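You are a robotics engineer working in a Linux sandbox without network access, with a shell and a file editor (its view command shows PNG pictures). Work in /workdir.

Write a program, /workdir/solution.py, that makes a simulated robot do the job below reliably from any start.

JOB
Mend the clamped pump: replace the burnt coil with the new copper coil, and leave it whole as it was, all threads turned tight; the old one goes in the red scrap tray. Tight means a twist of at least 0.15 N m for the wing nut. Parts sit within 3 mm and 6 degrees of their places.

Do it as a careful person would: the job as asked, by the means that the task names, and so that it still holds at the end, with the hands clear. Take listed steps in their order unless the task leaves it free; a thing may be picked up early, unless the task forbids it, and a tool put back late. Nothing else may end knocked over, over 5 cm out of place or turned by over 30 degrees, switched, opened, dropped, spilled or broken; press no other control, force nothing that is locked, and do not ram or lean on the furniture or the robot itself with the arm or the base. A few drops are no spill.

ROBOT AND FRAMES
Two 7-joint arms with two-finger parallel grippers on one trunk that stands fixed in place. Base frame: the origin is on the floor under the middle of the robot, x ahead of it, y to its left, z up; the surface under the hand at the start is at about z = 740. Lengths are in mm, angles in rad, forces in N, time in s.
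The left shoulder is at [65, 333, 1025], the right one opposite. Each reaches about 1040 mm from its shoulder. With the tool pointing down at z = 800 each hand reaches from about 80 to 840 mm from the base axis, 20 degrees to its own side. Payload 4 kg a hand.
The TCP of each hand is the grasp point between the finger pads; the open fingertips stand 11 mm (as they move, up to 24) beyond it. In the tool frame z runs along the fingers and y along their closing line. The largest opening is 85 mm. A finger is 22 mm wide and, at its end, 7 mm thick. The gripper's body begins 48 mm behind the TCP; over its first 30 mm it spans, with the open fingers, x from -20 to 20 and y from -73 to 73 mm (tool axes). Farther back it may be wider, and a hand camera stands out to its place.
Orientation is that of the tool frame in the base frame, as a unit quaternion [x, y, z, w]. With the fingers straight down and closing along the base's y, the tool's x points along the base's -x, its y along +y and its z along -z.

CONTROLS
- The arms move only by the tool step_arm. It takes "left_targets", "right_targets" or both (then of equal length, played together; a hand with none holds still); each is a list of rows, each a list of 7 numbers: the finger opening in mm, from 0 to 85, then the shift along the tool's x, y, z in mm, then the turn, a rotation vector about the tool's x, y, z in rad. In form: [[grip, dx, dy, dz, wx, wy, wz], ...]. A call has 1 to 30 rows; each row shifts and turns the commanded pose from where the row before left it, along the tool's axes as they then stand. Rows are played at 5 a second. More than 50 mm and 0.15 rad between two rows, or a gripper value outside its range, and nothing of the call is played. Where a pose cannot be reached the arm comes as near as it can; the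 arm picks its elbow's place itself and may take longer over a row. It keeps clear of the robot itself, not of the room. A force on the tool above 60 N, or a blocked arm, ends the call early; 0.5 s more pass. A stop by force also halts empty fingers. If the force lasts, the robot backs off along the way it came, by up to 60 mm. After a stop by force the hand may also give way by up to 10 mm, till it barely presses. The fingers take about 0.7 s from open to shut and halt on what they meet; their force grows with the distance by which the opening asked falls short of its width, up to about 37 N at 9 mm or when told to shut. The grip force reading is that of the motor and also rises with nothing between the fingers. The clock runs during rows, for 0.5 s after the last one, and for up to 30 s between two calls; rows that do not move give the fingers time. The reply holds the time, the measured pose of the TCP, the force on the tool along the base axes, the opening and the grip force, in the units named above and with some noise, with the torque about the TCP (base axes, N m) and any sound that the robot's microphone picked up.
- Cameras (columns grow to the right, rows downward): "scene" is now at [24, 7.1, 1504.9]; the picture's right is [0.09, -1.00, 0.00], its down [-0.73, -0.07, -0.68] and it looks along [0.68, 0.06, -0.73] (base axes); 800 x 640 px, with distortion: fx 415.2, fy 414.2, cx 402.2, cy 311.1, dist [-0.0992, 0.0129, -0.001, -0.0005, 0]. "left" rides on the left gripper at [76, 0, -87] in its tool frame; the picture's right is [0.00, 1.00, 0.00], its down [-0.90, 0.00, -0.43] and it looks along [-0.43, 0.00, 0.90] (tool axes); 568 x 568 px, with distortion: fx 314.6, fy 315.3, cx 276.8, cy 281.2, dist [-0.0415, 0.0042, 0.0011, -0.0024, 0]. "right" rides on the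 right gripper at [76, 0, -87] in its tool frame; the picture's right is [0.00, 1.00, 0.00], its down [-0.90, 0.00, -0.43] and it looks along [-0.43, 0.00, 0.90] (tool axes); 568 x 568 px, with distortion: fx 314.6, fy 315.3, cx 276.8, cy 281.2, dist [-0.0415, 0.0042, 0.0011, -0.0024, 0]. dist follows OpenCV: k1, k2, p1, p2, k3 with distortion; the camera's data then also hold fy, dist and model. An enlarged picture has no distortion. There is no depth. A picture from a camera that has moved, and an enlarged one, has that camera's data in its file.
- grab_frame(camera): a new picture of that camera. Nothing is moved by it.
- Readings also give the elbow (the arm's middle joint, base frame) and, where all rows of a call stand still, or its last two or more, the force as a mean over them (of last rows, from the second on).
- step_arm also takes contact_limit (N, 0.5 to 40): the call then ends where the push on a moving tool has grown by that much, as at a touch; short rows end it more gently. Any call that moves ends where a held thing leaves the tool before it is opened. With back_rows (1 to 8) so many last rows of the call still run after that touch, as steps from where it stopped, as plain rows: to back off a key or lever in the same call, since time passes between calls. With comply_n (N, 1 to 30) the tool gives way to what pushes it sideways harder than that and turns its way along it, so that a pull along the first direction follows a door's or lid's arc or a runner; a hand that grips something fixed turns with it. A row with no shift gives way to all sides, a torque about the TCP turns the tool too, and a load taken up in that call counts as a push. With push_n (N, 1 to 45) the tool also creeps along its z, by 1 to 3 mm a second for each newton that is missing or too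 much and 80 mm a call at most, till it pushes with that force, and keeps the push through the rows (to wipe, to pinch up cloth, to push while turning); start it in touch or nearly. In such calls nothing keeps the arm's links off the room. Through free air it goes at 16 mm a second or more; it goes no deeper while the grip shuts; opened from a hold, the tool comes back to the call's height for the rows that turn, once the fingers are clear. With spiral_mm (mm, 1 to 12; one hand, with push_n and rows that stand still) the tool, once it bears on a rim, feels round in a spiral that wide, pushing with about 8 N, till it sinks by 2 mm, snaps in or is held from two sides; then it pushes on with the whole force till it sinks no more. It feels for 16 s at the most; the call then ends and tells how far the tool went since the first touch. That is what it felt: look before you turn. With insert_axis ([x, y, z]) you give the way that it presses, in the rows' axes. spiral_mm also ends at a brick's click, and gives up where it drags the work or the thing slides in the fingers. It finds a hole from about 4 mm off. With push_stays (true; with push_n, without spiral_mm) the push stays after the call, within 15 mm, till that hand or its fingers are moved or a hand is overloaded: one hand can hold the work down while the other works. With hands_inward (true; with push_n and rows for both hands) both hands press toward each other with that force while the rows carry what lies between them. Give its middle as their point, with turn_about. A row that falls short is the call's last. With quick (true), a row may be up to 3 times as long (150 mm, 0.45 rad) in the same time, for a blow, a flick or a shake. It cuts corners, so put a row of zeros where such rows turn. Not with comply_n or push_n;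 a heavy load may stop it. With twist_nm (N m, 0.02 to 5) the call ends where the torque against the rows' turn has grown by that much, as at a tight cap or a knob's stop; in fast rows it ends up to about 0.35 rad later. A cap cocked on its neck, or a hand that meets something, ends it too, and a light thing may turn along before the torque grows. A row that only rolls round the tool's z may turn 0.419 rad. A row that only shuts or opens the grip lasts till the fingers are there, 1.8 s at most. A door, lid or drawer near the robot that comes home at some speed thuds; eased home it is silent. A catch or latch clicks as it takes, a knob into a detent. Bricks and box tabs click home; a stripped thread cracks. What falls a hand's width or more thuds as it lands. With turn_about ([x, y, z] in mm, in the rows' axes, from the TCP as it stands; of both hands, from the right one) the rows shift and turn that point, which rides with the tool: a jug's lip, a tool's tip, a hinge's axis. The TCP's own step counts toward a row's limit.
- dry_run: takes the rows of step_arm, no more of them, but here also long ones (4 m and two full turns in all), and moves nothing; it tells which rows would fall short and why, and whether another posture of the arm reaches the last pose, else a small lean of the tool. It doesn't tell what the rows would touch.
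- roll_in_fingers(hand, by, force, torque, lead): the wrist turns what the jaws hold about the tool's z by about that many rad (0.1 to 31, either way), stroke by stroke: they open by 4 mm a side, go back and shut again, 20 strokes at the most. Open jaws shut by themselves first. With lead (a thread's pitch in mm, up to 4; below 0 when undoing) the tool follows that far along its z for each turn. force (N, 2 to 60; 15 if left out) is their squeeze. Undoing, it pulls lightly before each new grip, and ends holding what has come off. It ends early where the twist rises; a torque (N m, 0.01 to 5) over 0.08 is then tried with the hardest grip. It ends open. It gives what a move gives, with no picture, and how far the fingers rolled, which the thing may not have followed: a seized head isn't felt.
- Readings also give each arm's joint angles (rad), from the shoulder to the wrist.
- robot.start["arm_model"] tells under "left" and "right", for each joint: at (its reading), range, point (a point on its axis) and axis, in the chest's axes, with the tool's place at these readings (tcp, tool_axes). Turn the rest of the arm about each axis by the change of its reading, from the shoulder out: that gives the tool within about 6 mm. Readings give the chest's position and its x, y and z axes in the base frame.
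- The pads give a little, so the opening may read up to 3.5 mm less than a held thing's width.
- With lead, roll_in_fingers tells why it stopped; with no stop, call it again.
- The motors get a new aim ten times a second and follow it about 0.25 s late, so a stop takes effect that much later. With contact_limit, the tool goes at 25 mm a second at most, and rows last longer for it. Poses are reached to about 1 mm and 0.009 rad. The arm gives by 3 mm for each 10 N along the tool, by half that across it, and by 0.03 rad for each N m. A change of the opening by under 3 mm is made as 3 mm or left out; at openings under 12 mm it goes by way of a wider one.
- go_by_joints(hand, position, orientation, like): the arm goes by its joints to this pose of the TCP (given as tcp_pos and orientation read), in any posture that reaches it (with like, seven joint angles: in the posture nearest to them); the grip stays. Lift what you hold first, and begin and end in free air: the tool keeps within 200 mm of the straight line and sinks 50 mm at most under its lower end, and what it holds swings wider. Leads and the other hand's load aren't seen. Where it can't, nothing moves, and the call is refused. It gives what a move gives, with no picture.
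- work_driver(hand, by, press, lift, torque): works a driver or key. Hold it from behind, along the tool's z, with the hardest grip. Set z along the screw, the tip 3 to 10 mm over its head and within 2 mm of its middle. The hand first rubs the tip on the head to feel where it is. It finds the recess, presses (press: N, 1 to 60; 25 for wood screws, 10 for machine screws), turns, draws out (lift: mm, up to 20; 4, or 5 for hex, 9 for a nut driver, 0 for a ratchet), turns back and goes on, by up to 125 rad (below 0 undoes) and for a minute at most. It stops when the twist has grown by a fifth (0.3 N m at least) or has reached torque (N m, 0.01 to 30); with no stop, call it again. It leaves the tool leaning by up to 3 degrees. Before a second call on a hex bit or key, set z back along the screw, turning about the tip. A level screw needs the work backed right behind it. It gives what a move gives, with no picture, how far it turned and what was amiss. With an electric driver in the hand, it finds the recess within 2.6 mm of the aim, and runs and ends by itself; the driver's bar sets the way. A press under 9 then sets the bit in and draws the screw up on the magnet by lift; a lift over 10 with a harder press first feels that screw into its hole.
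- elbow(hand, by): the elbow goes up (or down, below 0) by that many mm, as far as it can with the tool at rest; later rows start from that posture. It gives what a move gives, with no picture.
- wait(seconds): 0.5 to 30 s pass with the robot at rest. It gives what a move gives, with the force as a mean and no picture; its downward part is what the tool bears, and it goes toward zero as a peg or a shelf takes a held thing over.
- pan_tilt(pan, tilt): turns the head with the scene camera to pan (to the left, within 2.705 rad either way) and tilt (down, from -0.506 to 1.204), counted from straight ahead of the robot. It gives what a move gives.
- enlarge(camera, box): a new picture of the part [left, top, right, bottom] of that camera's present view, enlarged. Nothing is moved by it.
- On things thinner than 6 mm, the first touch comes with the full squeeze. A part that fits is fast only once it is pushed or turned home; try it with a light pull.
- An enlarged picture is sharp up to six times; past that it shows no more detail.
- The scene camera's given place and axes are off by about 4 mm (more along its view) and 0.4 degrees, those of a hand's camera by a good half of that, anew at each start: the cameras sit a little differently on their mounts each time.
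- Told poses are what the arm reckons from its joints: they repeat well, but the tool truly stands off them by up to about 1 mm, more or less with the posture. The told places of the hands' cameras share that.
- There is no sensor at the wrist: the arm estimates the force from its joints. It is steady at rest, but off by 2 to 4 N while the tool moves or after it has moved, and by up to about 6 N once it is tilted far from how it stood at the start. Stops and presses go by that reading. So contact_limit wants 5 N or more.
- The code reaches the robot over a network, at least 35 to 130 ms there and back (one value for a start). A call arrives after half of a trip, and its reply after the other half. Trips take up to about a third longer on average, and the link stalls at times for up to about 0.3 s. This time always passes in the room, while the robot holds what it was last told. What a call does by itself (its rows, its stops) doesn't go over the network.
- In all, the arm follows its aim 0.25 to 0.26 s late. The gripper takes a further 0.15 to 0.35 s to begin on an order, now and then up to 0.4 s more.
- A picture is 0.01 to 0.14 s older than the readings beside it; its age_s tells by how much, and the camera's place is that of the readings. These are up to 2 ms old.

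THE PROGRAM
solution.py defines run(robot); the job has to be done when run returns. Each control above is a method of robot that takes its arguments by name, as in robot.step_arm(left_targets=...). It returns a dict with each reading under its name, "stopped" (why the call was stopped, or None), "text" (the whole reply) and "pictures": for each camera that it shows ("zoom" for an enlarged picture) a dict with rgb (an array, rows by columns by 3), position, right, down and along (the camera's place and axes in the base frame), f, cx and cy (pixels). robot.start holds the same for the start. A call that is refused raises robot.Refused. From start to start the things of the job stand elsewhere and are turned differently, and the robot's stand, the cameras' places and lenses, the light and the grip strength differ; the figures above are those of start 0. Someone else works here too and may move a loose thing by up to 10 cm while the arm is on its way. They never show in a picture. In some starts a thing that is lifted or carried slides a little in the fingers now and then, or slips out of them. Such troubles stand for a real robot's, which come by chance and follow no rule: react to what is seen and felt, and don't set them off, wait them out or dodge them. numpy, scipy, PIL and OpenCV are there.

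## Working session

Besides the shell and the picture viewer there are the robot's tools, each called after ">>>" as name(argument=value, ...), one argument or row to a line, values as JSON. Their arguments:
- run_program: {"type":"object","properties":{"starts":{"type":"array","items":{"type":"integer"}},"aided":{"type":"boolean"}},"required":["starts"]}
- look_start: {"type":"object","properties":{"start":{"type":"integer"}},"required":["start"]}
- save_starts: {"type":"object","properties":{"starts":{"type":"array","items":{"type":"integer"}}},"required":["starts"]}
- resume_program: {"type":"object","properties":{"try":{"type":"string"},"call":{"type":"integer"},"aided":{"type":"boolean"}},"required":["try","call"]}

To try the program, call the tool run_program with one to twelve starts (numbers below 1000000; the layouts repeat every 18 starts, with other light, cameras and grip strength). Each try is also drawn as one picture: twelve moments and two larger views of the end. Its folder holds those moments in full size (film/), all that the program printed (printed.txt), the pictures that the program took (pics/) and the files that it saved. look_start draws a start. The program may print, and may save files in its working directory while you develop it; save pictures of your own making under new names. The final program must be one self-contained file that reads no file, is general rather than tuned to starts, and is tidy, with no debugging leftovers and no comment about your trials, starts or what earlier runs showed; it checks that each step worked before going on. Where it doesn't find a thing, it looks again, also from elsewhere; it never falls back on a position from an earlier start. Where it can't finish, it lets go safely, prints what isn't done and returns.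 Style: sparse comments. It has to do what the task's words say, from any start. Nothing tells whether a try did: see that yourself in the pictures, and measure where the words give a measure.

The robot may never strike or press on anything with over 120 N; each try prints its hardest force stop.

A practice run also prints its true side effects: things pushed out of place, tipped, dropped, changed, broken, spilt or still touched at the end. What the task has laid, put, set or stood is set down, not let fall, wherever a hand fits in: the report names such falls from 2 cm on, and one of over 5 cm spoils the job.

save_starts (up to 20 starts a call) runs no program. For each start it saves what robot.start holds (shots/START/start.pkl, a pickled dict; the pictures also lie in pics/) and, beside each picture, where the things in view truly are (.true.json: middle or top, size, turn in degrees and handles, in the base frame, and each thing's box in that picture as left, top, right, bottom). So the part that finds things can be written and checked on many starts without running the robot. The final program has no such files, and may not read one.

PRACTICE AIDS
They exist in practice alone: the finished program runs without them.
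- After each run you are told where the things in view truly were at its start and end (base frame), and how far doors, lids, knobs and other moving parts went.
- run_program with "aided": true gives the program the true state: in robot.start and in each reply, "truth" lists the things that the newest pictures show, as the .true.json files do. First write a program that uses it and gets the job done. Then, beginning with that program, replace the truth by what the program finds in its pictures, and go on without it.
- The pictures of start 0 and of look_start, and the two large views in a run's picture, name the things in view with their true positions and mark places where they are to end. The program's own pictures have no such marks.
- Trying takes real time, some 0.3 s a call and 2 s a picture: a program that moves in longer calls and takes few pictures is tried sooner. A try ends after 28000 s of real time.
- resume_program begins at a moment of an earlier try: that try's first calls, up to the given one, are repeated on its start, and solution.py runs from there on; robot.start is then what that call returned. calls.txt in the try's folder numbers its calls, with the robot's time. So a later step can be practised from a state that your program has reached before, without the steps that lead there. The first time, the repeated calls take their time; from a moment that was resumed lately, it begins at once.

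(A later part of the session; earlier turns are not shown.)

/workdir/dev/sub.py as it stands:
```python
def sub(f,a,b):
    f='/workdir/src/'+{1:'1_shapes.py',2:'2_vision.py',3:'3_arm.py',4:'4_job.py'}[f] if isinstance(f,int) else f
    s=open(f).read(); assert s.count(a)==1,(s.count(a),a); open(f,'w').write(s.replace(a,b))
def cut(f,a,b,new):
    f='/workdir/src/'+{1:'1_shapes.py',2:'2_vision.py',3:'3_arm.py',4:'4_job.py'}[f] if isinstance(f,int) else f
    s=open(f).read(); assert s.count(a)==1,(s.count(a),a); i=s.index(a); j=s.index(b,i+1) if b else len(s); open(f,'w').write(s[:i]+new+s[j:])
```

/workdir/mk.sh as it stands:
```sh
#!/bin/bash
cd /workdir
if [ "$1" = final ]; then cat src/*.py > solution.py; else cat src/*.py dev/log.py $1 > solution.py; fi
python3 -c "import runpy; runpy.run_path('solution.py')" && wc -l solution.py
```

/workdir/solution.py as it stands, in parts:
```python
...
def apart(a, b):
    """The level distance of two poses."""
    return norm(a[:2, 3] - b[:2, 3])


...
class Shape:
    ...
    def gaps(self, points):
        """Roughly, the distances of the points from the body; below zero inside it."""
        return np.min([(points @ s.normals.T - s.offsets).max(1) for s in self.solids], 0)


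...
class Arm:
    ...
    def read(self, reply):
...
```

```bash
cd /workdir; sed -n 1,480p src/4_job.py
```

```text
# ------------------------------------------------------------------- parts

BENCH_LEVEL = 740.0
THREAD_PITCH, THREAD_TURNS, WING = 1.0, 6.1, 3.2
STROKE_END, TIGHT = 1.7, 0.15
SEEN, CLEARLY_SEEN, ATTEMPTS = 0.4, 0.52, 20
FLAT, ASKEW = (4, 4, 0.2, 0.002, 0.002, 0.1), (3, 3, 2.5, 0.07, 0.07, 0.08)
ALONG_X, ALONG_Y = (PI / 2, -PI / 2), (0.0, PI)
HALF_TURN = frame(axes=turn(Z * PI))
PAD = np.array([(x, 0, -z) for x in fan(12.5, 1.25) for z in np.r_[-1:4:0.45, 4.5:28:1.3]])
PAD_INSET = np.minimum(11 - np.abs(PAD[:, 0]), -PAD[:, 2])
PAD_CORE = PAD_INSET > 1


class Grip:
    """A way to hold a part: the fingers shut round a point of it, and their tips reach on by depth.

    Its flaw is a cost for a poor hold; with a low grip the tips touch what the part lies on.
    """

    def __init__(self, width, opening, point, depth, axes, flaw=0.0):
        self.width, self.opening, self.point, self.flaw, self.low = width, opening, point, flaw, False
        self.pose = frame(point - axes[:, 2] * (fingertip(width) - depth), axes)


class Kind:
    """What is known of a sort of part.

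    Its sides are the lean and roll, in degrees, of the ways it may lie; from a lean below steady it rights itself.
    """

    def __init__(self, shape, tint, grips=(), sides=(), symmetric=True, body=None, steady=0.5):
        self.shape, self.tint, self.grips, self.steady = shape, tint, grips, steady
        self.sides = [turn(X * tilt) @ turn(Z * roll) for tilt, roll in np.radians(sides)]
        self.symmetric, self.body = symmetric, body or shape


def usual_grips(width, opening, height, depth, yaws, pitches=(0.0,)):
    return [Grip(width, opening, Z * height, depth, downward(yaw, pitch)) for yaw in yaws for pitch in pitches]


COIL_GRIPS = usual_grips(38, 56, 19, 5, ALONG_X, fan(0.4, 0.2)) + usual_grips(34, 52, 19, 5, ALONG_Y, fan(0.4, 0.2))
KINDS = {
    'tray': Kind(TRAY, 'red', body=TRAY_WALLS),
    'coil': Kind(COIL, 'red', COIL_GRIPS, [(90, 0), (90, 90)], body=COIL_BODY),
    'burnt': Kind(BURNT_COIL, 'dark', COIL_GRIPS, [(90, 0), (90, 90)], body=COIL_BODY),
    'bridge': Kind(BRIDGE, 'blue', usual_grips(34, 56, 4.5, 3, ALONG_X), [(15, 0), (15, 90), (35, 90), (90, 0)]),
    'ring': Kind(RING, 'red', usual_grips(53, 68, 4, 2.5, ALONG_X + ALONG_Y), [(15, 0)]),
    'housing': Kind(HOUSING, 'dark', usual_grips(56, 75, 27, 9, ALONG_X),
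                    [(26, 0), (180, 0)] + [(tilt, roll) for tilt in (58, 90, 147) for roll in (75, 90, 105)],
                    steady=0.25),
    'cover': Kind(COVER, 'pale', usual_grips(28, 50, 34, 8, ALONG_X + ALONG_Y),
                  [(28, 52), (28, 128), (132, 39), (132, 141), (180, 0)]
                  + [(tilt, roll) for tilt in (90, 120) for roll in range(-120, -59, 15)], symmetric=False),
    'nut': Kind(NUT, 'pale', usual_grips(WING, 18, 14, 2.8, ALONG_Y),
                [(90, 0), (90, 17), (90, -17), (105, 0), (120, 0), (68, 38), (68, -38), (46, 90), (180, 0)],
                steady=0.66),
}


class Part:
    """A loose thing.

    Its seat is in the pump's frame, and entry is how far above that it first meets the pump.
    Its place is 'seat', 'pump' (on it, but not seated), 'bench', 'tray', 'hand' or None (lost).
    """

    def __init__(self, name, kind, seat=None, entry=0.0):
        self.name, self.kind, self.shape = name, KINDS[kind], KINDS[kind].shape
        self.seat, self.entry = frame(seat or (0, 0, 0)), entry
        self.place = 'seat' if seat else None
        self.pose = self.in_hand = self.grip = None
        self.unscrewed, self.slack, self.tried = 0.0, False, []

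    @property
    def middle(self):
        return apply(self.pose, self.shape.middle)

    def bottom(self, pose):
        return apply(pose, self.kind.body.points)[:, 2].min()

    def found_at(self, pose, place):
        """Of two poses that look alike, the one that is turned less from the last is taken."""
        poses = [pose, pose @ HALF_TURN] if self.kind.symmetric else [pose]
        last = pose if self.pose is None else self.pose
        self.pose, self.place = min(poses, key=lambda other: norm(rotvec(inv(last) @ other))), place

    def pinch(self, tips):
        """The grip that comes of shutting the fingers with their tips at a pose; None if it would twist the part."""
        pad, line = apply(tips, PAD), tips[:3, 1]
        faces = [40 - self.kind.body.entry(pad + 40 * s * line, -s * line[None], 0).min(0) for s in BOTH]
        back, front = (face[PAD_CORE].max() for face in faces)
        if not 2 < back + front < 70:
            return None
        a, b = (PAD[PAD_CORE & (face > face[PAD_CORE].max() - 0.4)] for face in faces)
        skew = norm(np.maximum(a.min(0) - b.max(0), b.min(0) - a.max(0)).clip(0)) / (back + front)
        brink = faces[0].max() + faces[1].max() - back - front
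        if skew > 0.33 or brink > 3:
            return None
        middle = (a.mean(0) + b.mean(0)) * Z / 2 + Y * (front - back) / 2
        point = apply(tips, middle)
        inset = min(PAD_INSET[face > face[PAD_CORE].max() - 1.2].max() for face in faces)
        flaw = (4 * brink + 5 * skew + 10 / inset + 5 / np.sqrt(min(len(a), len(b)))
                + norm(point - self.shape.middle) / 15)
        return Grip(back + front, round(back + front + 12), point, -middle[2], tips[:3, :3], flaw)

    def makeshift_grip(self, point, axes):
        """The deepest grip at a point of the part, with the tool at these axes; None if it is no good."""
        up, floor = self.pose[2, :3], self.bottom(self.pose)
        sag = np.abs(up @ axes[:, :2]) @ (11, self.shape.radius / 2 + 10)
        depth = min(10, (apply(self.pose, point)[2] - floor - sag - 0.3) / -(up @ axes[:, 2]))
        grip = self.pinch(frame(point + depth * axes[:, 2], axes))
        if grip is None:
            return None
        hands = [hand_shape(opening, False) for opening in (round(grip.width + 3), grip.opening)]
        height = min(apply(self.pose @ grip.pose, hand.points)[:, 2].min() for hand in hands) - floor
        points = apply(inv(grip.pose), self.kind.body.points[:800])
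        grip.low = height < 1.2
        return grip if height > 0 and all(hand.gaps(points).min() > 0 for hand in hands) else None

    def makeshift_grips(self):
        """Grips at any slant, for a part that lies on its side, far away or hemmed in."""
        axes, rounds = self.pose[:3, :3], [turn(Z * angle) for angle in np.arange(24) * PI / 12]
        lines = [axes @ spin @ X for spin in rounds]
        if lean(self.pose) > 0.3:
            lines += [spin @ unit(np.cross(Z, axes[:, 2])) for spin in rounds]
        grips = []
        for line in (line for line in lines if abs(line[2]) < 0.62):
            across = unit(np.cross(Z, line))
            for pitch, share in itertools.product(np.arange(-3, 4) * 0.28, (0.4, 0.8, 1.1, 1.45)):
                tool = axes.T @ np.c_[across, line, np.cross(across, line)] @ turn(Y * pitch)
                grips.append(self.makeshift_grip(Z * share * self.shape.middle[2], tool))
        return [grip for grip in grips if grip]

    def stance(self, in_hand):
        """How the part stands when it is let go: as nearly upright as the hand can tip it."""
        angle = slant(inv(in_hand)) * (abs(in_hand[1, 2]) < 0.7)
        axes = downward(0, np.clip(angle, -0.6, np.clip(angle - 0.3, 0.6, 1.2))) @ in_hand[:3, :3]
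        pose = frame(axes=turn(-Z * heading(axes)) @ axes if lean(axes) > 0.25 else np.eye(3))
        return raised(pose, -self.bottom(pose))

    def drawback(self, grip):
        """The cost of a grip that is poor, leaves the part leaning, or is like one that has been tried."""
        alike = sum(norm(rotvec(inv(old.pose) @ grip.pose)) < 0.4 for old in self.tried)
        angle = lean(self.stance(inv(grip.pose)))
        return grip.flaw + 3 * angle + 7 * (angle > self.kind.steady) + 1.5 * alike

    def held_well(self):
        slide = self.grip.pose @ self.in_hand
        return norm(apply(slide, self.grip.point) - self.grip.point) < 9 and norm(rotvec(slide)) < 0.2


# --------------------------------------------------------------------- job

class Job:
    def __init__(self, robot):
        self.robot, self.troubles = robot, (Failure, Mishap, robot.Refused)
        self.arms = [Arm(robot, 'left'), Arm(robot, 'right')]
        self.scene = Camera(robot, 'scene')
        self.nuts = [Part('right wing nut', 'nut', (0, -STUD_Y, 118), 9),
                     Part('left wing nut', 'nut', (0, STUD_Y, 118), 9)]
        self.cover = Part('cover', 'cover', (0, 0, 112), 15)
        self.ring = Part('seal ring', 'ring', (0, 0, 104.3), 21)
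        self.housing = Part('rotor housing', 'housing', (0, 0, 73), 31)
        self.bridge = Part('terminal bridge', 'bridge', (0, 0, 62), 28)
        self.burnt = Part('burnt coil', 'burnt', (0, -LEG_Y, 24), 66)
        self.sound = Part('sound coil', 'coil', (0, LEG_Y, 24))
        self.new = Part('new coil', 'coil', entry=66)
        self.tray = Part('scrap tray', 'tray')
        self.parts = [*self.nuts, self.cover, self.housing, self.bridge, self.burnt, self.sound, self.new, self.tray]
        self.pump = self.bare = self.clutter = None
        self.level = BENCH_LEVEL
        self.assemblies = {}

    # ---- what is where

    def assembly(self, without=None):
        """The stand with the parts that sit on it, as one shape; the nuts are left out."""
        seated = [p for p in self.parts if p.place == 'seat' and p is not without and p not in self.nuts]
        key = tuple((p.shape, p.seat[1, 3]) for p in seated)
        if key not in self.assemblies:
            self.assemblies[key] = joined([(STAND, np.eye(4))] + [(p.shape, p.seat) for p in seated])
        return self.assemblies[key]

    def loose(self, without=None):
        return [(p.kind.body, p.pose) for p in self.parts if p is not without and p.pose is not None
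                and p.place is not None and (p.place != 'seat' or p in self.nuts)]

    def others(self, part=None):
        return self.loose(part) + ([] if self.pump is None else [(self.assembly(part), self.pump)])

    def set_pump(self, pose):
        self.pump = raised(levelled(pose), self.level - pose[2, 3])
        for part in self.parts:
            if part.place == 'seat':
                part.pose = raised(self.pump @ part.seat, THREAD_PITCH * part.unscrewed)

    def over_pump(self, points):
        return (np.abs(apply(inv(self.pump), points)[..., :2]) < (55, 85)).all(-1)

    def over_tray(self, points):
        return bool(self.tray.place) and (np.abs(apply(inv(self.tray.pose), points)[..., :2]) < (60, 45)).all(-1)

    def floor(self, points):
        """The height of what lies under points: the bench, the pump's plate or the tray's floor."""
        return self.level + PLATE * self.over_pump(points) + TRAY_FLOOR * self.over_tray(points)

    def standing(self, part, pose):
        floor = self.level if part is self.tray else self.floor(apply(pose, part.shape.middle))
        return raised(pose, floor - part.bottom(pose))

    def grounded(self, shot, part, pose):
        """A picture tells little of distance, so a part is slid along the line of sight till it rests."""
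        points, sight = apply(pose, part.kind.body.points), apply(pose, part.shape.middle) - shot.eye
        rise = np.max(self.floor(points) - points[:, 2])
        return frame(sight * rise / sight[2]) @ pose if -70 < rise * part.shape.radius < 160 else pose

    def clearance(self, pose):
        """How far a part has to be lifted from a pose to be free of the pump."""
        return (self.level + STUD_TOP + 8 - pose[2, 3]) * self.over_pump(pose[:3, 3])

    def shot(self, arm, point=None, radius=None):
        return arm.camera.shot(point, radius, [arm.body()])

    # ---- seeing

    def candidates(self, wide, part, tried):
        """Where a picture has a part's colour; new things on what was bare bench come first."""
        around = (self.pump if part.pose is None else part.pose)[:2, 3]
        height, radius = self.level + max(part.shape.middle[2], PLATE + 1), part.shape.radius
        plan = Plan(wide, height)
        mask = tinted(plan.rgb, part.kind.tint) & plan.shown & (norm(Plan.POINTS - around, axis=2) < 480)
        for shift in grid(3, 4):
            points = np.c_[Plan.POINTS[mask], np.full(mask.sum(), height)] + shift
            mask[mask] = ~wide.blocked(points, self.others(part))
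        doubts = [(norm(place - around) + 200 * self.clutter[Plan.cells(place)] + 800 * max(0, 0.4 - contrast)
                   + 200 * sum(norm(place - old) < radius for old in tried), place)
                  for place, contrast in plan.patches(mask, 1.2 * radius, 0.08)]
        return [np.r_[place, height] for _, place in sorted(doubts, key=rank)[:7]]

    def fit(self, shot, part, poses, shifts, step, play, keep=4):
        """Match a part; if its two ends differ, the other way round is tried too."""
        best = match(shot, part.shape, poses, shifts, step, play, self.others(part), keep=keep)
        if not part.kind.symmetric:
            other = match(shot, part.shape, [best[1] @ HALF_TURN], grid(1, 1), step, play, self.others(part), keep=1)
            best = max(best, other, key=rank)
        return best

    def review(self, wide):
        """Measure the larger things on the bench anew; a falling part may have nudged them."""
        for part in self.parts:
            if (part.place == 'bench' and part not in self.nuts and lean(part.pose) < 0.05
                    and wide.scale(part.middle) > 0.8 and wide.inside(wide.project(part.middle), 40)):
                poses = [spun(part.pose, angle) for angle in fan(0.2, 0.1)]
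                merit, pose = self.fit(wide, part, poses, grid(10, 2), 2, FLAT)
                if merit > CLEARLY_SEEN:
                    part.pose = pose

    def hunt(self, camera, blockers, part, tried):
        """Look closely at the likely places of a part; gives the merit and the pose of the best fit."""
        radius, step = part.shape.radius, max(1.5, part.shape.radius / 20)
        turns = np.arange(0, 2 * PI, 2 * step / radius)
        upright = (turns[turns < PI] if part.kind.symmetric else turns, [np.eye(3)])
        stances = [(FLAT, *upright)]
        if part.pose is not None and part.kind.sides:
            stances += [(ASKEW, *upright), (ASKEW, turns, part.kind.sides)]
        best, wide = (0.0, None), camera.shot(blockers=blockers)
        self.review(wide)
        for point in self.candidates(wide, part, tried):
            tried.append(point[:2])
            shot = camera.shot(point, 1.6 * radius + 25, blockers)
            shifts = grid(0.5 * radius + 15, step)
            shifts[:, 2] = (self.floor(point + shifts) - self.floor(point)) * (part is not self.tray)
            for play, angles, sides in stances:
                if best[0] < 0.72:
                    poses = [self.standing(part, frame(point, turn(Z * angle) @ side) @ frame(-part.shape.middle))
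                             for angle in angles for side in sides]
                    best = max(best, self.fit(shot, part, poses, shifts, step, play, keep=8), key=rank)
            if best[0] > CLEARLY_SEEN:
                break
        return best

    def hover(self, arm, roll=0.0):
        self.bring(arm)
        self.travel(arm, arm.within_reach(arm.facing(apply(self.pump, 200 * Z), roll * arm.sign)))

    def hunt_on_pump(self, arm, part):
        """Look for a part on or over its seat, where it may sit askew."""
        self.hover(arm, 1.5)
        self.refit_pump(arm)
        seat = self.pump @ part.seat
        middle = apply(seat, part.shape.middle)
        shot = self.shot(arm, middle + Z * part.entry / 2, part.shape.radius + part.entry / 2 + 15)
        turns = fan(0.35, 0.07) if part in (self.cover, self.housing) else fan(PI / 2, 0.12)
        poses = [nudged(spun(seat, angle), 0, tilt, middle) for tilt in grid(0.24, 0.12) for angle in turns]
        shifts = np.concatenate([grid(8, 2) + Z * height for height in np.arange(-2, part.entry + 5, 2)])
        return self.fit(shot, part, poses, shifts, 2.0, ASKEW, keep=12)

    def search(self, part):
        """Find a part that isn't where it was thought to be, from one place after another."""
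        around = self.pump if part.pose is None else part.pose
        offsets = [(0, 0), (-110, 0), (90, 0), (0, 200), (0, -200), (-200, 250), (-200, -250), (100, 160), (100, -160)]
        part.place, best, tried = None, (SEEN, None, None), []
        if part is self.housing:  # a fall may have shaken the ring off
            part.shape = BARE_HOUSING
        for i, offset in enumerate(offsets[2 * (part.pose is None):]):
            point = np.r_[around[:2, 3] + offset, self.level + 250]
            arm = min(self.arms, key=lambda a: norm(point - a.shoulder) + 200 * a.resting - 1e4 * bool(a.load))
            self.bring(arm)
            if not arm.load:
                arm.open_to(85.0)
            if i == 0 and part.pose is not None and part.entry and apart(around, self.pump @ part.seat) < 60:
                best = max(best, (*self.hunt_on_pump(arm, part), 'pump'), key=rank)
            if best[0] < CLEARLY_SEEN:
                self.travel(arm, arm.within_reach(arm.facing(point, (0, 1.3, -1.3)[i % 3])))
                best = max(best, (*self.hunt(arm.camera, [arm.body()], part, tried), 'bench'), key=rank)
            if best[0] > CLEARLY_SEEN:
                break
        if best[1] is None:
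            raise Failure(f'the {part.name} is nowhere to be seen')
        part.found_at(*best[1:])
        if part not in self.nuts and self.seated(part):
            part.place = 'seat'

    def seated(self, part):
        offset = inv(self.pump @ part.seat) @ part.pose
        yaw = wrap(2 * heading(offset)) / 2 if part.kind.symmetric else heading(offset)
        return norm(offset[:3, 3]) < 2.5 and lean(offset) < 0.05 and (abs(yaw) < 0.1 or part is self.ring)

    def find_pump(self):
        shape = self.assembly()
        plan = Plan(self.scene.shot(), self.level + 10)
        places = [place for place, _ in plan.patches(tinted(plan.rgb, 'blue'), 130, 0.08)]
        for place in sorted(places, key=lambda place: norm(place - (600, 0)))[:10]:
            shot = self.scene.shot(np.r_[place, self.level + 60], 170)
            poses = [frame((*place, self.level), turn(Z * angle)) for angle in np.arange(0, 2 * PI, PI / 30)]
            merit, pose = match(shot, shape, poses, grid(65, 3.5), 3.5, (5, 5, 2, 0.003, 0.003, 0.1), keep=6)
            if merit > SEEN:
                return pose
        return None

    def survey(self):
        for arm in self.arms:
            self.rest(arm)
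        pan, tilt = self.robot.start['head pan, tilt']
        for swing in (0, 0.5, -0.5, 1.0, -1.0):
            if swing:
                self.robot.pan_tilt(pan=pan + swing, tilt=tilt)
            pose = self.find_pump()
            if pose is not None:
                break
        else:
            raise Failure('the pump is nowhere to be seen')
        self.set_pump(pose)
        wide = self.scene.shot()
        plan = Plan(wide, self.level)
        self.bare = cv2.medianBlur(plan.bare(self.pump[:3, 3] - 150 * X).astype(np.uint8), 3)
        self.clutter = (self.bare == 0) & plan.shown & (norm(Plan.POINTS - self.pump[:2, 3], axis=2) < 550)
        for part in (self.tray, self.new):
            merit, pose = self.hunt(self.scene, [], part, [])
            if merit > SEEN:
                part.found_at(pose, 'bench')
        points = np.c_[Plan.POINTS[self.clutter], np.full(self.clutter.sum(), self.level)]
        self.clutter[self.clutter] = ~wide.blocked(points, self.others())
        for part in (self.tray, self.new):
            if part.place is None:
                self.search(part)

    def calibrate(self, arm):
        """Learn how the hand's camera sits from views of the pump from all sides."""
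        arm.open_to(85.0)
        shape, shots, fits = self.assembly(), [], []
        middle = apply(self.pump, 85 * Z)
        for roll, pitch in ((1.8, 0), (0, 0), (-1.8, 0), (-2.2, -0.5)):
            tool = arm.facing(middle, roll * arm.sign) @ frame(axes=turn(Y * pitch))
            camera = tool @ HAND_CAMERA
            tool = frame(middle - 250 * camera[:3, 2] - camera[:3, 3]) @ tool
            self.travel(arm, arm.within_reach(raised(tool, max(0, self.headroom(arm, tool)))))
            arm.play(STILL)
            shots.append(self.shot(arm, middle, 125))
            poses = [spun(self.pump, angle) for angle in (0, -0.05, 0.05)]
            merit, pose = match(shots[-1], shape, poses, grid(16, 2), 2, (4, 4, 3, 0.003, 0.003, 0.05), self.loose())
            if merit < 0.8 * SEEN:
                raise Mishap('the pump does not show as it should')
            self.set_pump(pose)
            shots[-1].blockers += self.loose()
            fits.append(pose)
        arm.camera.mount, pose = calibrate(shots, shape, fits)
        self.set_pump(pose)
        arm.level = pose[2, 3]

    def refit_pump(self, arm, without=None):
        """The arm's error changes with its posture, so the pump is measured anew before work on it."""
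        shot = self.shot(arm, apply(self.pump, 60 * Z), 115)
        shape = self.assembly(without)
        others = self.loose() + ([(without.shape, without.pose)] if without and without.place == 'seat' else [])
        merit, pose = match(shot, shape, [self.pump], grid(4, 1), 1.5, (1.5, 1.5, 0.05, 0, 0, 0.003), others, keep=1)
        if merit > SEEN:
            self.set_pump(pose)

    def look(self, arm, part):
        """Measure a part from where the hand is; False where it isn't there."""
        if part.place == 'seat':
            self.refit_pump(arm, part)
        shot = self.shot(arm, part.middle, part.shape.radius + 18)

        def near(pose, turns, reach, step, play):
            return self.fit(shot, part, [spun(pose, angle) for angle in turns], grid(reach, step), step, play)

        if part.place == 'seat' and part in self.nuts:
            best = near(part.pose, np.arange(0, PI, 0.08), 1, 1, (0.5, 0.5, 0.5, 0.005, 0.005, 0.1))
        elif part.place == 'seat':
            best = near(part.pose, [0], 3, 1, (1, 1, 0.5, 0.01, 0.01, 0.03))
        elif part.place == 'pump':
            best = near(part.pose, [0], 4, 1, ASKEW)
        else:
            best = (0.0, None)
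            if lean(part.pose) < 0.3:
                best = near(self.standing(part, levelled(part.pose)), fan(0.3, 0.075), 15, 1.5, FLAT)
            if best[0] < 0.6 or lean(part.pose) > 0.03:
                merit, pose = near(part.pose, fan(0.3, 0.075), 15, 1.5, ASKEW)
                best = max(best, (0.9 * merit, self.grounded(shot, part, pose)), key=rank)
        if best[0] > SEEN:
            part.pose = best[1]
        return best[0] > SEEN

    def look_at_load(self, arm):
        """Measure how the part lies in the fingers, where it may have slid or turned; True if it shows."""
        part, axes = arm.load, arm.pose[:3, :3]
        if part in self.nuts:  # the pads hide it
            return True
        gripped = arm.pose @ inv(part.grip.pose)
        shot = self.shot(arm, apply(gripped, part.shape.middle) + 8 * axes[:, 2], part.shape.radius + 18)
        shifts = grid(21, 1.5, axes[:, 0], axes[:, 2]) + 10 * axes[:, 2]
        twists = fan(0.25, 0.05) if part in (self.cover, self.housing) else [0]
        best = (SEEN, None)
        for spins in ([(0, a, b) for a in fan(0.25, 0.06) for b in twists], np.outer(fan(1.6, 0.06), Y)):
            poses = [nudged(gripped, 0, axes @ spin, apply(gripped, part.grip.point)) for spin in spins]
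            fit = match(shot, part.shape, poses, shifts, 1.5, (1, 0.4, 1, 0.01, 0.03, 0.03), (), axes, keep=10)
            best = max(best, fit, key=rank)
            if best[0] > CLEARLY_SEEN:
                break
        if best[1] is not None:
            part.pose, part.in_hand = best[1], inv(arm.pose) @ best[1]
        return best[1] is not None

    # ---- getting about

    def headroom(self, arm, tool):
        """How far a tool pose has to be raised for the hand and its load to pass over the pump."""
        lowest = apply(tool, hand_shape(round(min(arm.width, 85))).points)[:, 2].min()
        if arm.load:
            lowest = min(lowest, apply(tool @ arm.load.in_hand, arm.load.shape.points)[:, 2].min())
        return self.level + (self.assembly().points[:, 2].max() if self.pump is not None else 200) + 12 - lowest

    def travel(self, arm, target):
        """Go to a pose by a way that leads over all things on the bench, with room for a load to slide."""
        way = [target]
        if apart(arm.pose, target) + 80 * norm(rotvec(inv(arm.pose) @ target)) > 15:
            up, down = (Z * max(0, self.headroom(arm, pose) + 18 * bool(arm.load)) for pose in (arm.pose, target))
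            way = [arm.toward(arm.pose, up), arm.within_reach(frame(up) @ arm.pose),
                   arm.within_reach(frame(down) @ target), arm.toward(target, down), target]
        for pose in way:
            if arm.error(pose) > 4:
                low = self.headroom(arm, pose) > 1 and pose[2, 3] < arm.pose[2, 3]
                arm.move(pose, 15.0 if low else 25.0 if arm.load else 40.0)
        arm.settle(target, 3.0)

    def rise(self, arm):
        if self.pump is not None:
            lift = max(0, self.headroom(arm, arm.pose))
            self.travel(arm, arm.toward(arm.pose, Z * lift))
            self.travel(arm, arm.within_reach(raised(arm.pose, max(0, self.headroom(arm, arm.pose)) + 70)))

    def rest(self, arm):
        if not arm.resting:
            self.rise(arm)
            arm.jump(arm.facing(np.array([270, 520 * arm.sign, self.level + 340]), 0.0))
```

```bash
cd /workdir; sed -n 481,944p src/4_job.py
```

```text
            arm.resting = True

    def bring(self, arm):
        """Make an arm ready for work, with the other one out of its way."""
        for other in self.arms:
            if other is not arm:
                self.rest(other)
        if not arm.load and (arm.resting or abs(arm.joints[2]) > 0.7):
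            self.rise(arm)
            arm.jump(arm.facing(np.r_[self.pump[:2, 3] - (150, -60 * arm.sign), self.level + 290], 0.0))
        if arm.level is None:
            self.calibrate(arm)
        if arm.level != self.level:  # each arm reckons heights a little differently
            self.level = arm.level
            self.set_pump(self.pump)

    # ---- planning

    def spots(self, part):
        """Costs and poses of free places on the bench, if it can be off the ways of other loads."""
        radius, hub = part.shape.radius, self.pump[:2, 3]

        def distance(pose):
            return norm(Plan.POINTS - pose[:2, 3], axis=2)

        def room(mask):
            return cv2.distanceTransform(np.uint8(mask), cv2.DIST_L2, 5) * Plan.CELL

        free = (room(self.bare) > radius + 30) & (distance(self.pump) > 150 + radius) & (distance(self.pump) < 450)
        cost = (distance(self.pump @ part.seat) / 100 + np.maximum(0, 120 - room(~self.clutter)) / 40
                + np.maximum(0, Plan.POINTS[..., 0] - hub[0] + 40) / 40)
        for shape, pose in self.loose(part):
            free &= distance(pose) > radius + shape.radius + 35
            way = unit(pose[:2, 3] - hub)
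            along, aside = (Plan.POINTS - hub) @ way, (Plan.POINTS - hub) @ (way[1], -way[0])
            cost += 1.5 * ((along > 0) & (np.abs(aside) < 0.7 * (radius + shape.radius)) & (apart(pose, self.pump) > 90))
            if lean(pose) > 0.3 or part.place == 'bench':
                cost += np.maximum(0, 160 - distance(pose)) / 40
        places = []
        while free.any() and len(places) < 16:
            places.append((cost[free].min(), Plan.POINTS[free][np.argmin(cost[free])]))
            free &= norm(Plan.POINTS - places[-1][1], axis=2) > 55
        return [(cost + 0.2 * abs(angle), frame((*place, self.level), turn(Z * (heading(self.pump) + angle))))
                for cost, place in places for angle in np.arange(-3, 5) * PI / 4]

    def goals(self, part, place):
        """Costs and poses that would do for a part at a place."""
        if place == 'seat':
            count = 8 if part in (*self.nuts, self.ring) else 2 if part is self.new else 1
            return [(0.0, spun(self.pump @ part.seat, 2 * PI * i / count)) for i in range(count)]
        if place == 'tray':
            return [(norm(offset) / 20, self.tray.pose @ frame(offset + TRAY_FLOOR * Z, turn(Z * angle)))
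                    for offset in grid(15, 15) for angle in np.arange(12) * PI / 6]
        return self.spots(part)

    def strain(self, arm, part, grip, tool, pose):
        """The cost of holding a part at a pose with the tool at another; infinite where that can't be done."""
        stations = [tool, tool @ frame(-45 * Z), raised(tool, max(self.clearance(pose), 45))]
        postures = [arm.posture(station) for station in stations]
        if tool[2, 2] > -0.3 or any(joints is None for joints in postures) or (arm.wrist(tool) + arm.shoulder)[0] < 250:
            return np.inf
        hand = hand_shape(grip.opening)
        points = apply(tool, hand.points)
        room = np.min(points[:, 2] + 0.1 * hand.points[:, 2].clip(-120, 0)) - self.level + 4
        for (shape, at), back in itertools.product(self.others(part), (0, 35, 70) if tool[2, 2] > -0.95 else (0,)):
            local = inv(at) @ tool @ frame(-back * Z)
            near = apply(local, hand.points)
            near = near[norm(near - shape.middle, axis=1) < shape.radius + 25]
            if len(near) and room > 1:
                thing = apply(inv(local), shape.points[:1200])
                room = min(room, shape.gaps(near).min(), np.min(hand.gaps(thing) + 0.3 * (thing[:, 2] + 60).clip(-50, 0)))
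        if room < 1:
            return np.inf
        return (max(0, max(norm(arm.wrist(station)) for station in stations) - 705) / 12
                + 2 * max(0, abs(postures[0][6]) - 2.2) + 3 * np.arccos(min(1, -tool[2, 2])) + max(0, 5 - room) / 4
                + min(6, 60 * np.mean(self.clutter[Plan.cells(points)] & (points[:, 2] < self.level + 160))))

    def best_goal(self, arm, part, grip, in_hand, goals, limit=np.inf):
        stance, best = part.stance(in_hand), (limit, None)
        for cost, goal in sorted(goals, key=rank):
            if cost < best[0]:
                goal = goal @ stance
                best = min(best, (cost + self.strain(arm, part, grip, goal @ inv(in_hand), goal), goal), key=rank)
        return best

    def plan(self, part, grips, goals):
        """The arm and the grip that bring a part to one of the goals most easily, or None."""
        starts = [(self.strain(arm, part, grip, part.pose @ grip.pose, part.pose) + drawback
                   + arm.resting + 2 * (arm.level is None), arm, grip)
                  for grip, drawback in zip(grips, map(part.drawback, grips)) for arm in self.arms]
        least, choice = np.inf, None
        for i, (cost, arm, grip) in enumerate(sorted(starts, key=rank)):
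            if cost < least and (i < 24 or not choice):
                rest, goal = self.best_goal(arm, part, grip, inv(grip.pose), goals, least - cost)
                if goal is not None:
                    least, choice = cost + rest, (arm, grip)
        return choice

    def ways(self, part, place):
        """Grips and goals to try, the best first; where no one grip serves both ends, the way leads by the bench."""
        goals, usual = self.goals(part, place), part.kind.grips if lean(part.pose) < 0.7 else []
        yield usual, place, goals
        arms = [arm for arm in self.arms if any(
            self.best_goal(arm, part, grip, inv(grip.pose), goals)[1] is not None for grip in part.kind.grips)]
        spots = self.spots(part)
        relays = [(cost, pose) for cost, pose in spots if apart(pose, part.pose) > 30
                  and any(norm(arm.wrist(frame(pose[:3, 3] + 100 * Z, downward(0)))) < 690 for arm in arms)]
        yield usual, 'bench', relays
        makeshift = part.makeshift_grips()
        if place == 'tray':
            yield makeshift, place, goals
        yield part.kind.grips + makeshift, 'bench', relays
        yield part.kind.grips + makeshift, 'bench', spots

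    # ---- handling

    def release(self, arm, grip):
        """Open and back off; a part that may tip over is first given just enough room to settle."""
        if grip.flaw and 9 < arm.width < grip.opening - 7:
            arm.open_to(arm.width + 4)
        arm.open_to(grip.opening)
        arm.back_off()

    def shut_on(self, arm, part, grip):
        soft = part is self.ring
        arm.open_to(grip.width - 1.5 if soft else 0.0)
        if abs(arm.width - grip.width) > (5 if soft or grip.flaw and grip.width > 8 else 2.5):
            part.place = None if grip.flaw else part.place
            self.release(arm, grip)
            raise Mishap(f'the fingers missed the {part.name}')
        arm.load, part.grip, part.in_hand = part, grip, inv(grip.pose)

    def approach(self, arm, part, grip):
        """Go up to a part and measure it; False where it lies so differently that a new plan is due."""
        self.bring(arm)
        expected, tool = part.pose.copy(), part.pose @ grip.pose
        arm.open_to(grip.opening)
        self.travel(arm, arm.toward(tool, -70 * tool[:3, 2]))
        if self.look(arm, part):
            return apart(part.pose, expected) < 12
        self.search(part)
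        return False

    def take(self, arm, part, grip):
        """Grip a part and lift it; tells whether that was done."""
        planned = part.pose @ grip.pose
        if not self.approach(arm, part, grip):
            return False
        if grip.flaw:
            part.tried.append(grip)
        if grip.low:  # both tips have to reach the bench, however the part is now seen to lean
            tool = part.pose @ grip.pose
            spin = rotvec(planned @ inv(tool)) * (X + Y)
            grip.pose = inv(part.pose) @ nudged(tool, 0, spin, apply(part.pose, grip.point))
        if part in self.nuts and apart(part.pose, self.pump @ part.seat) < 3:
            self.unscrew(arm, part)
        else:
            tool = raised(part.pose @ grip.pose, 2 * grip.low)
            arm.settle(tool @ frame(-42 * Z), contact_limit=12)
            arm.move(tool, 8.0, contact_limit=10)
            arm.settle(tool, 0.6 if grip.low else 1.2, contact_limit=10)
            if grip.low:
                arm.play(arm.rows_by(-8 * Z, 1), contact_limit=7)
                arm.play(arm.rows_by(Z * max(0, fingertip(grip.width) - fingertip(grip.opening) - 1), 2))
            self.shut_on(arm, part, grip)
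        part.place, start = 'hand', part.pose
        if arm.play(arm.rows_by(Z * max(self.clearance(start), 15), 5.0), contact_limit=20):
            arm.play(STILL)
            self.lower(arm, start, 6)
            self.let_go(arm, None)
            raise Mishap(f'the {part.name} caught on something')
        return True

    def lower(self, arm, goal, limit):
        """Let the load down till it bears; tells how far above its goal it then is."""
        arm.play(arm.rows_by(Z * (goal[2, 3] - 4 - arm.load.pose[2, 3]), 2.5), contact_limit=limit)
        return arm.load.pose[2, 3] - goal[2, 3]

    def feel_in(self, arm, goal):
        """Feel round for the way in; tells how far above its goal the load then is."""
        arm.play(STILL * 5, push_n=7, spiral_mm=4, insert_axis=(-Z @ arm.pose[:3, :3]).tolist())
        return arm.load.pose[2, 3] - goal[2, 3]

    def let_go(self, arm, place):
        part = arm.load
        part.place = place if lean(part.pose) < part.kind.steady else None
        part.pose = levelled(part.pose)
        self.release(arm, part.grip)

    def aim(self, arm, goals):
        part = arm.load
        goal = self.best_goal(arm, part, part.grip, part.in_hand, goals)[1]
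        if goal is None:
            raise Mishap(f'the {part.name} cannot be brought to its place in this grip')
        return goal

    def set_down(self, arm, goals, place):
        part = arm.load
        goal = self.aim(arm, goals)
        self.travel(arm, arm.toward(goal @ inv(part.in_hand), Z * (70 if place == 'tray' else 40)))
        self.look_at_load(arm)
        if place == 'tray':
            if not self.look(arm, self.tray):
                self.search(self.tray)
            goal = self.aim(arm, self.goals(part, place))
            self.travel(arm, arm.toward(goal @ inv(part.in_hand), Z * 45))
        elif not part.held_well():
            goal = self.aim(arm, self.spots(part))
            self.travel(arm, arm.toward(goal @ inv(part.in_hand), Z * 20))
        arm.settle(raised(goal, 10) @ inv(part.in_hand), 2.0, contact_limit=8)
        if self.lower(arm, goal, 5) > 3 and self.lower(arm, goal, 9) > 5:
            self.bare[norm(Plan.POINTS - goal[:2, 3], axis=2) < 30] = 0
            raise Mishap(f'something lies where the {part.name} was to go')
        self.let_go(arm, place)
        if part.place is None or not self.look(arm, part):
            self.search(part)

    def line_up(self, arm, goal):
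        """Bring the load to just above where it enters the pump; gives the goal as it is seen from there."""
        part = arm.load
        seat = inv(self.pump) @ goal
        above = raised(goal, self.level + STUD_TOP + 10 - goal[2, 3]) @ inv(part.in_hand)
        self.travel(arm, arm.toward(above, Z * 20))
        if not self.look_at_load(arm) or not part.held_well():
            raise Mishap(f'the {part.name} has shifted in the fingers')
        self.refit_pump(arm)
        goal = self.pump @ seat
        arm.settle(raised(goal, self.level + STUD_TOP + 6 - goal[2, 3]) @ inv(part.in_hand), 1.5, contact_limit=8)
        arm.settle(raised(goal, part.entry + 5) @ inv(part.in_hand), 0.5, contact_limit=8)
        return goal

    def insert(self, arm):
        part = arm.load
        goal = self.line_up(arm, self.aim(arm, self.goals(part, 'seat')))
        gap = self.lower(arm, goal, 6)
        for _ in range(3):
            if gap > 1.5 and apart(part.pose, goal) < 4:
                gap = self.feel_in(arm, goal)
        if gap > 3 or apart(part.pose, goal) > 4:
            arm.play(arm.rows_by(Z * (part.entry + 10 - gap), 5.0), contact_limit=25)
            raise Mishap(f'the {part.name} did not go home')
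        self.let_go(arm, 'seat')
        part.pose = goal
        if not self.look(arm, part):
            self.search(part)

    # ---- wing nuts

    def grip_wings(self, arm, nut, way):
        """Take a nut on its stud afresh; tells how far the wrist can then turn it that way."""
        pose = frame(np.r_[nut.pose[:2, 3], self.level + nut.seat[2, 3] + THREAD_PITCH * max(nut.unscrewed, 0)],
                     turn(Z * heading(nut.pose)))
        options = [(arm.sign * joints[6], grip) for grip in nut.kind.grips
                   for joints in [arm.posture(pose @ grip.pose)] if joints is not None]
        if not options:
            raise Mishap('a wing nut is out of reach')
        roll, grip = min(options, key=lambda item: way * item[0])
        tool = pose @ grip.pose
        arm.open_to(grip.opening)
        back = sum(row[5] for row in arm.rows_to(tool, 40))
        arm.play(arm.rows_by(Z * (tool[2, 3] + 14 - arm.pose[2, 3]), 20) + STILL + arm.rows_round(back))
        arm.settle(raised(tool, 14), 1.0)
        arm.move(tool, 5.0, contact_limit=10)
        self.shut_on(arm, nut, grip)
        return STROKE_END - way * roll

    def turn_nut(self, arm, angle, step, **options):
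        nut, before = arm.load, arm.pose
        stopped = arm.play(arm.rows_round(angle, step), **options)
        turned = angle_about(-Z, before[:3, 0], arm.pose[:3, 0])
        nut.unscrewed -= (angle / 2 + wrap(turned - angle / 2)) / (2 * PI)
        return stopped

    def comes_off(self, arm):
        """Pull lightly at the held nut."""
        height = arm.pose[2, 3]
        arm.play(arm.rows_by(4 * Z, 2) + STILL)
        return arm.pose[2, 3] - height > 1.8

    def end_stroke(self, arm, start):
        """Let a nut go; half a turn has led the hand to the other side of the stud."""
        nut = arm.load
        arm.open_to(nut.grip.opening)
        nut.pose[:2, 3] = (start[:2, 3] + arm.pose[:2, 3]) / 2

    def unscrew(self, arm, nut):
        nut.slack = True
        while nut.unscrewed < 2 * THREAD_TURNS:
            room = self.grip_wings(arm, nut, -1)
            start = arm.pose
            self.turn_nut(arm, -room, 0.3)
            if nut.unscrewed > THREAD_TURNS / 2 and self.comes_off(arm):
                return
            self.end_stroke(arm, start)
        raise Failure(f'the {nut.name} does not come off')

    def start_thread(self, arm):
        nut = arm.load
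        goal = raised(self.pump @ nut.seat, THREAD_PITCH * THREAD_TURNS)
        tool = arm.facing((goal @ inv(nut.in_hand))[:3, 3], -STROKE_END)
        goal = self.line_up(arm, spun(goal, heading(tool @ nut.in_hand) - heading(goal)))
        for _ in range(3):
            gap = self.lower(arm, goal, 5)
            if gap > 1.5:
                gap = self.feel_in(arm, goal)
            if not -2 < gap < 6 or apart(nut.pose, goal) > 4.5:
                break
            nut.unscrewed, start = THREAD_TURNS, arm.pose
            self.turn_nut(arm, PI, 0.2, push_n=4)
            if not self.comes_off(arm):
                nut.slack = True
                return self.let_go(arm, 'seat')
            arm.move(raised(start, 5))
        arm.play(arm.rows_by(12 * Z, 4))
        raise Mishap(f'the {nut.name} did not take on its thread')

    def stroke(self, arm, nut):
        """Turn a nut on as far as the wrist goes; True once it twists back hard enough to part the fingers."""
        if nut.unscrewed < -2:
            raise Failure(f'the {nut.name} does not get tight')
        room = self.grip_wings(arm, nut, 1)
        start, snug, parted = arm.pose, arm.width, False
        while room > 0.05:
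            near, before = nut.unscrewed < 0.6, nut.unscrewed
            self.turn_nut(arm, min(room, 0.25 if near else PI / 2), 0.07 if near else 0.3, twist_nm=0.6)
            room -= max(0.05, 2 * PI * (before - nut.unscrewed))
            if arm.width > snug + (0.2 if parted else 1.2):
                return True
            parted = arm.width > snug + 0.2
        self.end_stroke(arm, start)
        return False

    def tighten(self, nut):
        """Turn a started nut tight; False if no hand can get at it."""
        choice = self.plan(nut, nut.kind.grips, self.goals(nut, 'seat'))
        if choice is None:
            return False
        arm, grip = choice
        while self.approach(arm, nut, grip) and nut.place == 'seat':
            while not self.stroke(arm, nut):
                pass
            loaded = arm.moment[2]
            arm.open_to(grip.opening)
            twist = loaded - arm.moment[2]
            if twist > 2 * TIGHT:
                arm.back_off()
                if nut.unscrewed > 1.5:  # it binds too early
                    return self.carry(nut, 'bench')
                nut.slack, nut.unscrewed = False, 0.0
                print(f'The {nut.name} is tight at {twist:.2f} N m.')
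                break
        return True

    # ---- the whole

    def carry(self, part, place):
        """Move a part to a place, or a stage nearer to it; False if no hand can."""
        for grips, place, goals in self.ways(part, place):
            choice = self.plan(part, grips, goals)
            if choice:
                break
        else:
            return False
        arm, grip = choice
        if self.take(arm, part, grip):
            if place != 'seat':
                self.set_down(arm, goals, place)
            elif part in self.nuts:
                self.start_thread(arm)
            else:
                self.insert(arm)
        return True

    def make_room(self, part):
        """Move the nearest loose part away from one that no hand can get at; else doubt what was seen."""
        around = [p for p in self.parts if p.place in ('bench', 'pump') and p not in (part, self.tray)
                  and apart(p.pose, part.pose) < p.shape.radius + 110]
        if not any(self.carry(p, 'bench') for p in sorted(around, key=lambda p: apart(p.pose, part.pose))):
            part.place = None
            raise Mishap(f'no hand can get at the {part.name}')

    def free_hands(self):
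        for arm in self.arms:
            if arm.load and arm.load.place == 'seat':
                self.let_go(arm, 'seat')
            elif arm.load:
                self.set_down(arm, self.spots(arm.load), 'bench')

    def deliver(self, part, place):
        for _ in range(ATTEMPTS):
            try:
                self.free_hands()
                for lost in self.parts:
                    if lost.place is None:
                        self.search(lost)
                there = part.place == place and not (place == 'bench' and self.over_tray(part.middle))
                if there and not (place == 'seat' and part.slack):
                    return part.tried.clear()
                if not (self.tighten(part) if there else self.carry(part, place)):
                    self.make_room(part)
            except (Mishap, self.robot.Refused) as mishap:
                print(f'Trying again: {mishap}.')
        raise Failure(f'the {part.name} could not be brought to its place')

    def tell_coils(self):
        """See which of the two bared coils is the burnt one."""
        arm = min(self.arms, key=lambda a: a.resting)
        self.hover(arm)
        shot = self.shot(arm, apply(self.pump, 50 * Z), 70)
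        shares = [shot.tint_share(COIL, part.pose, self.others(part)) for part in (self.burnt, self.sound)]
        if shares[0] > shares[1]:
            self.burnt.seat, self.sound.seat = self.sound.seat, self.burnt.seat
            self.set_pump(self.pump)
        self.new.seat = self.burnt.seat

    def check_housing(self):
        """The impeller and the seal ring ride on the housing, but a fall may have shaken them off."""
        self.housing.shape = BARE_HOUSING
        self.parts.append(self.ring)
        self.set_pump(self.pump)
        arm = min(self.arms, key=lambda a: a.resting)
        self.hover(arm, 1.5)
        if self.shot(arm, self.ring.middle, 40).tint_share(HUB, self.housing.pose) < 0.25:
            raise Failure('the impeller has fallen out')
        if not (self.look(arm, self.ring) and self.seated(self.ring)):
            self.ring.place = None
            self.deliver(self.ring, 'seat')

    def steps(self):
        def moves(words, parts, place):
            return [(f'{words} the {part.name}', functools.partial(self.deliver, part, place)) for part in parts]

        return [('find the things', self.survey),
                *moves('take off', [*self.nuts, self.cover, self.housing, self.bridge], 'bench'),
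                ('tell which coil is burnt', self.tell_coils),
                *moves('scrap', [self.burnt], 'tray'),
                *moves('fit', [self.new, self.bridge, self.housing], 'seat'),
                ('check the impeller and the seal ring', self.check_housing),
                *moves('fit', [self.cover, *self.nuts], 'seat')]

    def withdraw(self):
        """Leave with empty hands, whatever has happened."""
        for _ in range(3):
            with contextlib.suppress(*self.troubles):
                self.free_hands()
        for arm in self.arms:
            with contextlib.suppress(*self.troubles):
                if arm.load:
                    self.lower(arm, frame(Z * self.level), 6)
                    self.let_go(arm, None)
            with contextlib.suppress(*self.troubles):
                self.rest(arm)


def run(robot):
    job = Job(robot)
    steps = job.steps()
    try:
        while steps:
            steps[0][1]()
            steps.pop(0)
    except job.troubles as trouble:
        print(f'Stopped: {trouble}. Not done: {"; ".join(name for name, _ in steps)}.')
    job.withdraw()
```

```bash
cd /workdir; awk 'length>120{print FILENAME": "FNR": "length}' src/*.py; python3 - <<'E'
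exec(open('/workdir/dev/sub.py').read())
sub(4, "grip.width - 1.5 if soft", "grip.width - 3 if soft")
sub(4, """            cost += 1.5 * ((along > 0) & (np.abs(aside) < 0.7 * (radius + shape.radius)) & (apart(pose, self.pump) > 90))
""", """            if apart(pose, self.pump) > 90:
                cost += 1.5 * ((along > 0) & (np.abs(aside) < 0.7 * (radius + shape.radius)))
""")
sub(4, """                room = min(room, shape.gaps(near).min(), np.min(hand.gaps(thing) + 0.3 * (thing[:, 2] + 60).clip(-50, 0)))
""", """                margin = 0.3 * (thing[:, 2] + 60).clip(-50, 0)
                room = min(room, shape.gaps(near).min(), np.min(hand.gaps(thing) + margin))
""")
E
./mk.sh final; awk 'length>120{print FILENAME": "FNR": "length}' src/*.py; python3 -m pyflakes solution.py 2>&1 | head; python3 - <<'E'
import re,ast
s=open('/workdir/solution.py').read()
t=ast.parse(s)
names=set()
for n in ast.walk(t):
    if isinstance(n,(ast.FunctionDef,ast.ClassDef)): names.add(n.name)
for n in t.body:
    if isinstance(n,ast.Assign):
        for x in ast.walk(n.targets[0]):
            if isinstance(x,ast.Name): names.add(x.id)
for n in sorted(names):
    if len(re.findall(r'\b'+n+r'\b',s))<2: print('unused',n)
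E
grep -n "#" solution.py | grep -v -- "----"; rm -rf /tmp/src_037; cp -r src /tmp/src_037
```

```text
src/4_job.py: 516: 121
src/4_job.py: 551: 122
1664 solution.py
python3.13: No module named pyflakes
unused run
124:        # An edge is its two ends and the normals of its two faces.
354:        keep &= clear.sum() > 0.3 * len(clear)  # a sliver would fit anywhere
420:        weight = 1 / (np.bincount(way)[way] + len(way) / 8)  # one long edge must not outvote the rest
1024:        if part is self.housing:  # a fall may have shaken the ring off
1150:        if part in self.nuts:  # the pads hide it
1211:        if arm.level != self.level:  # each arm reckons heights a little differently
1351:        if grip.low:  # both tips have to reach the bench, however the part is now seen to lean
1547:                if nut.unscrewed > 1.5:  # it binds too early
```

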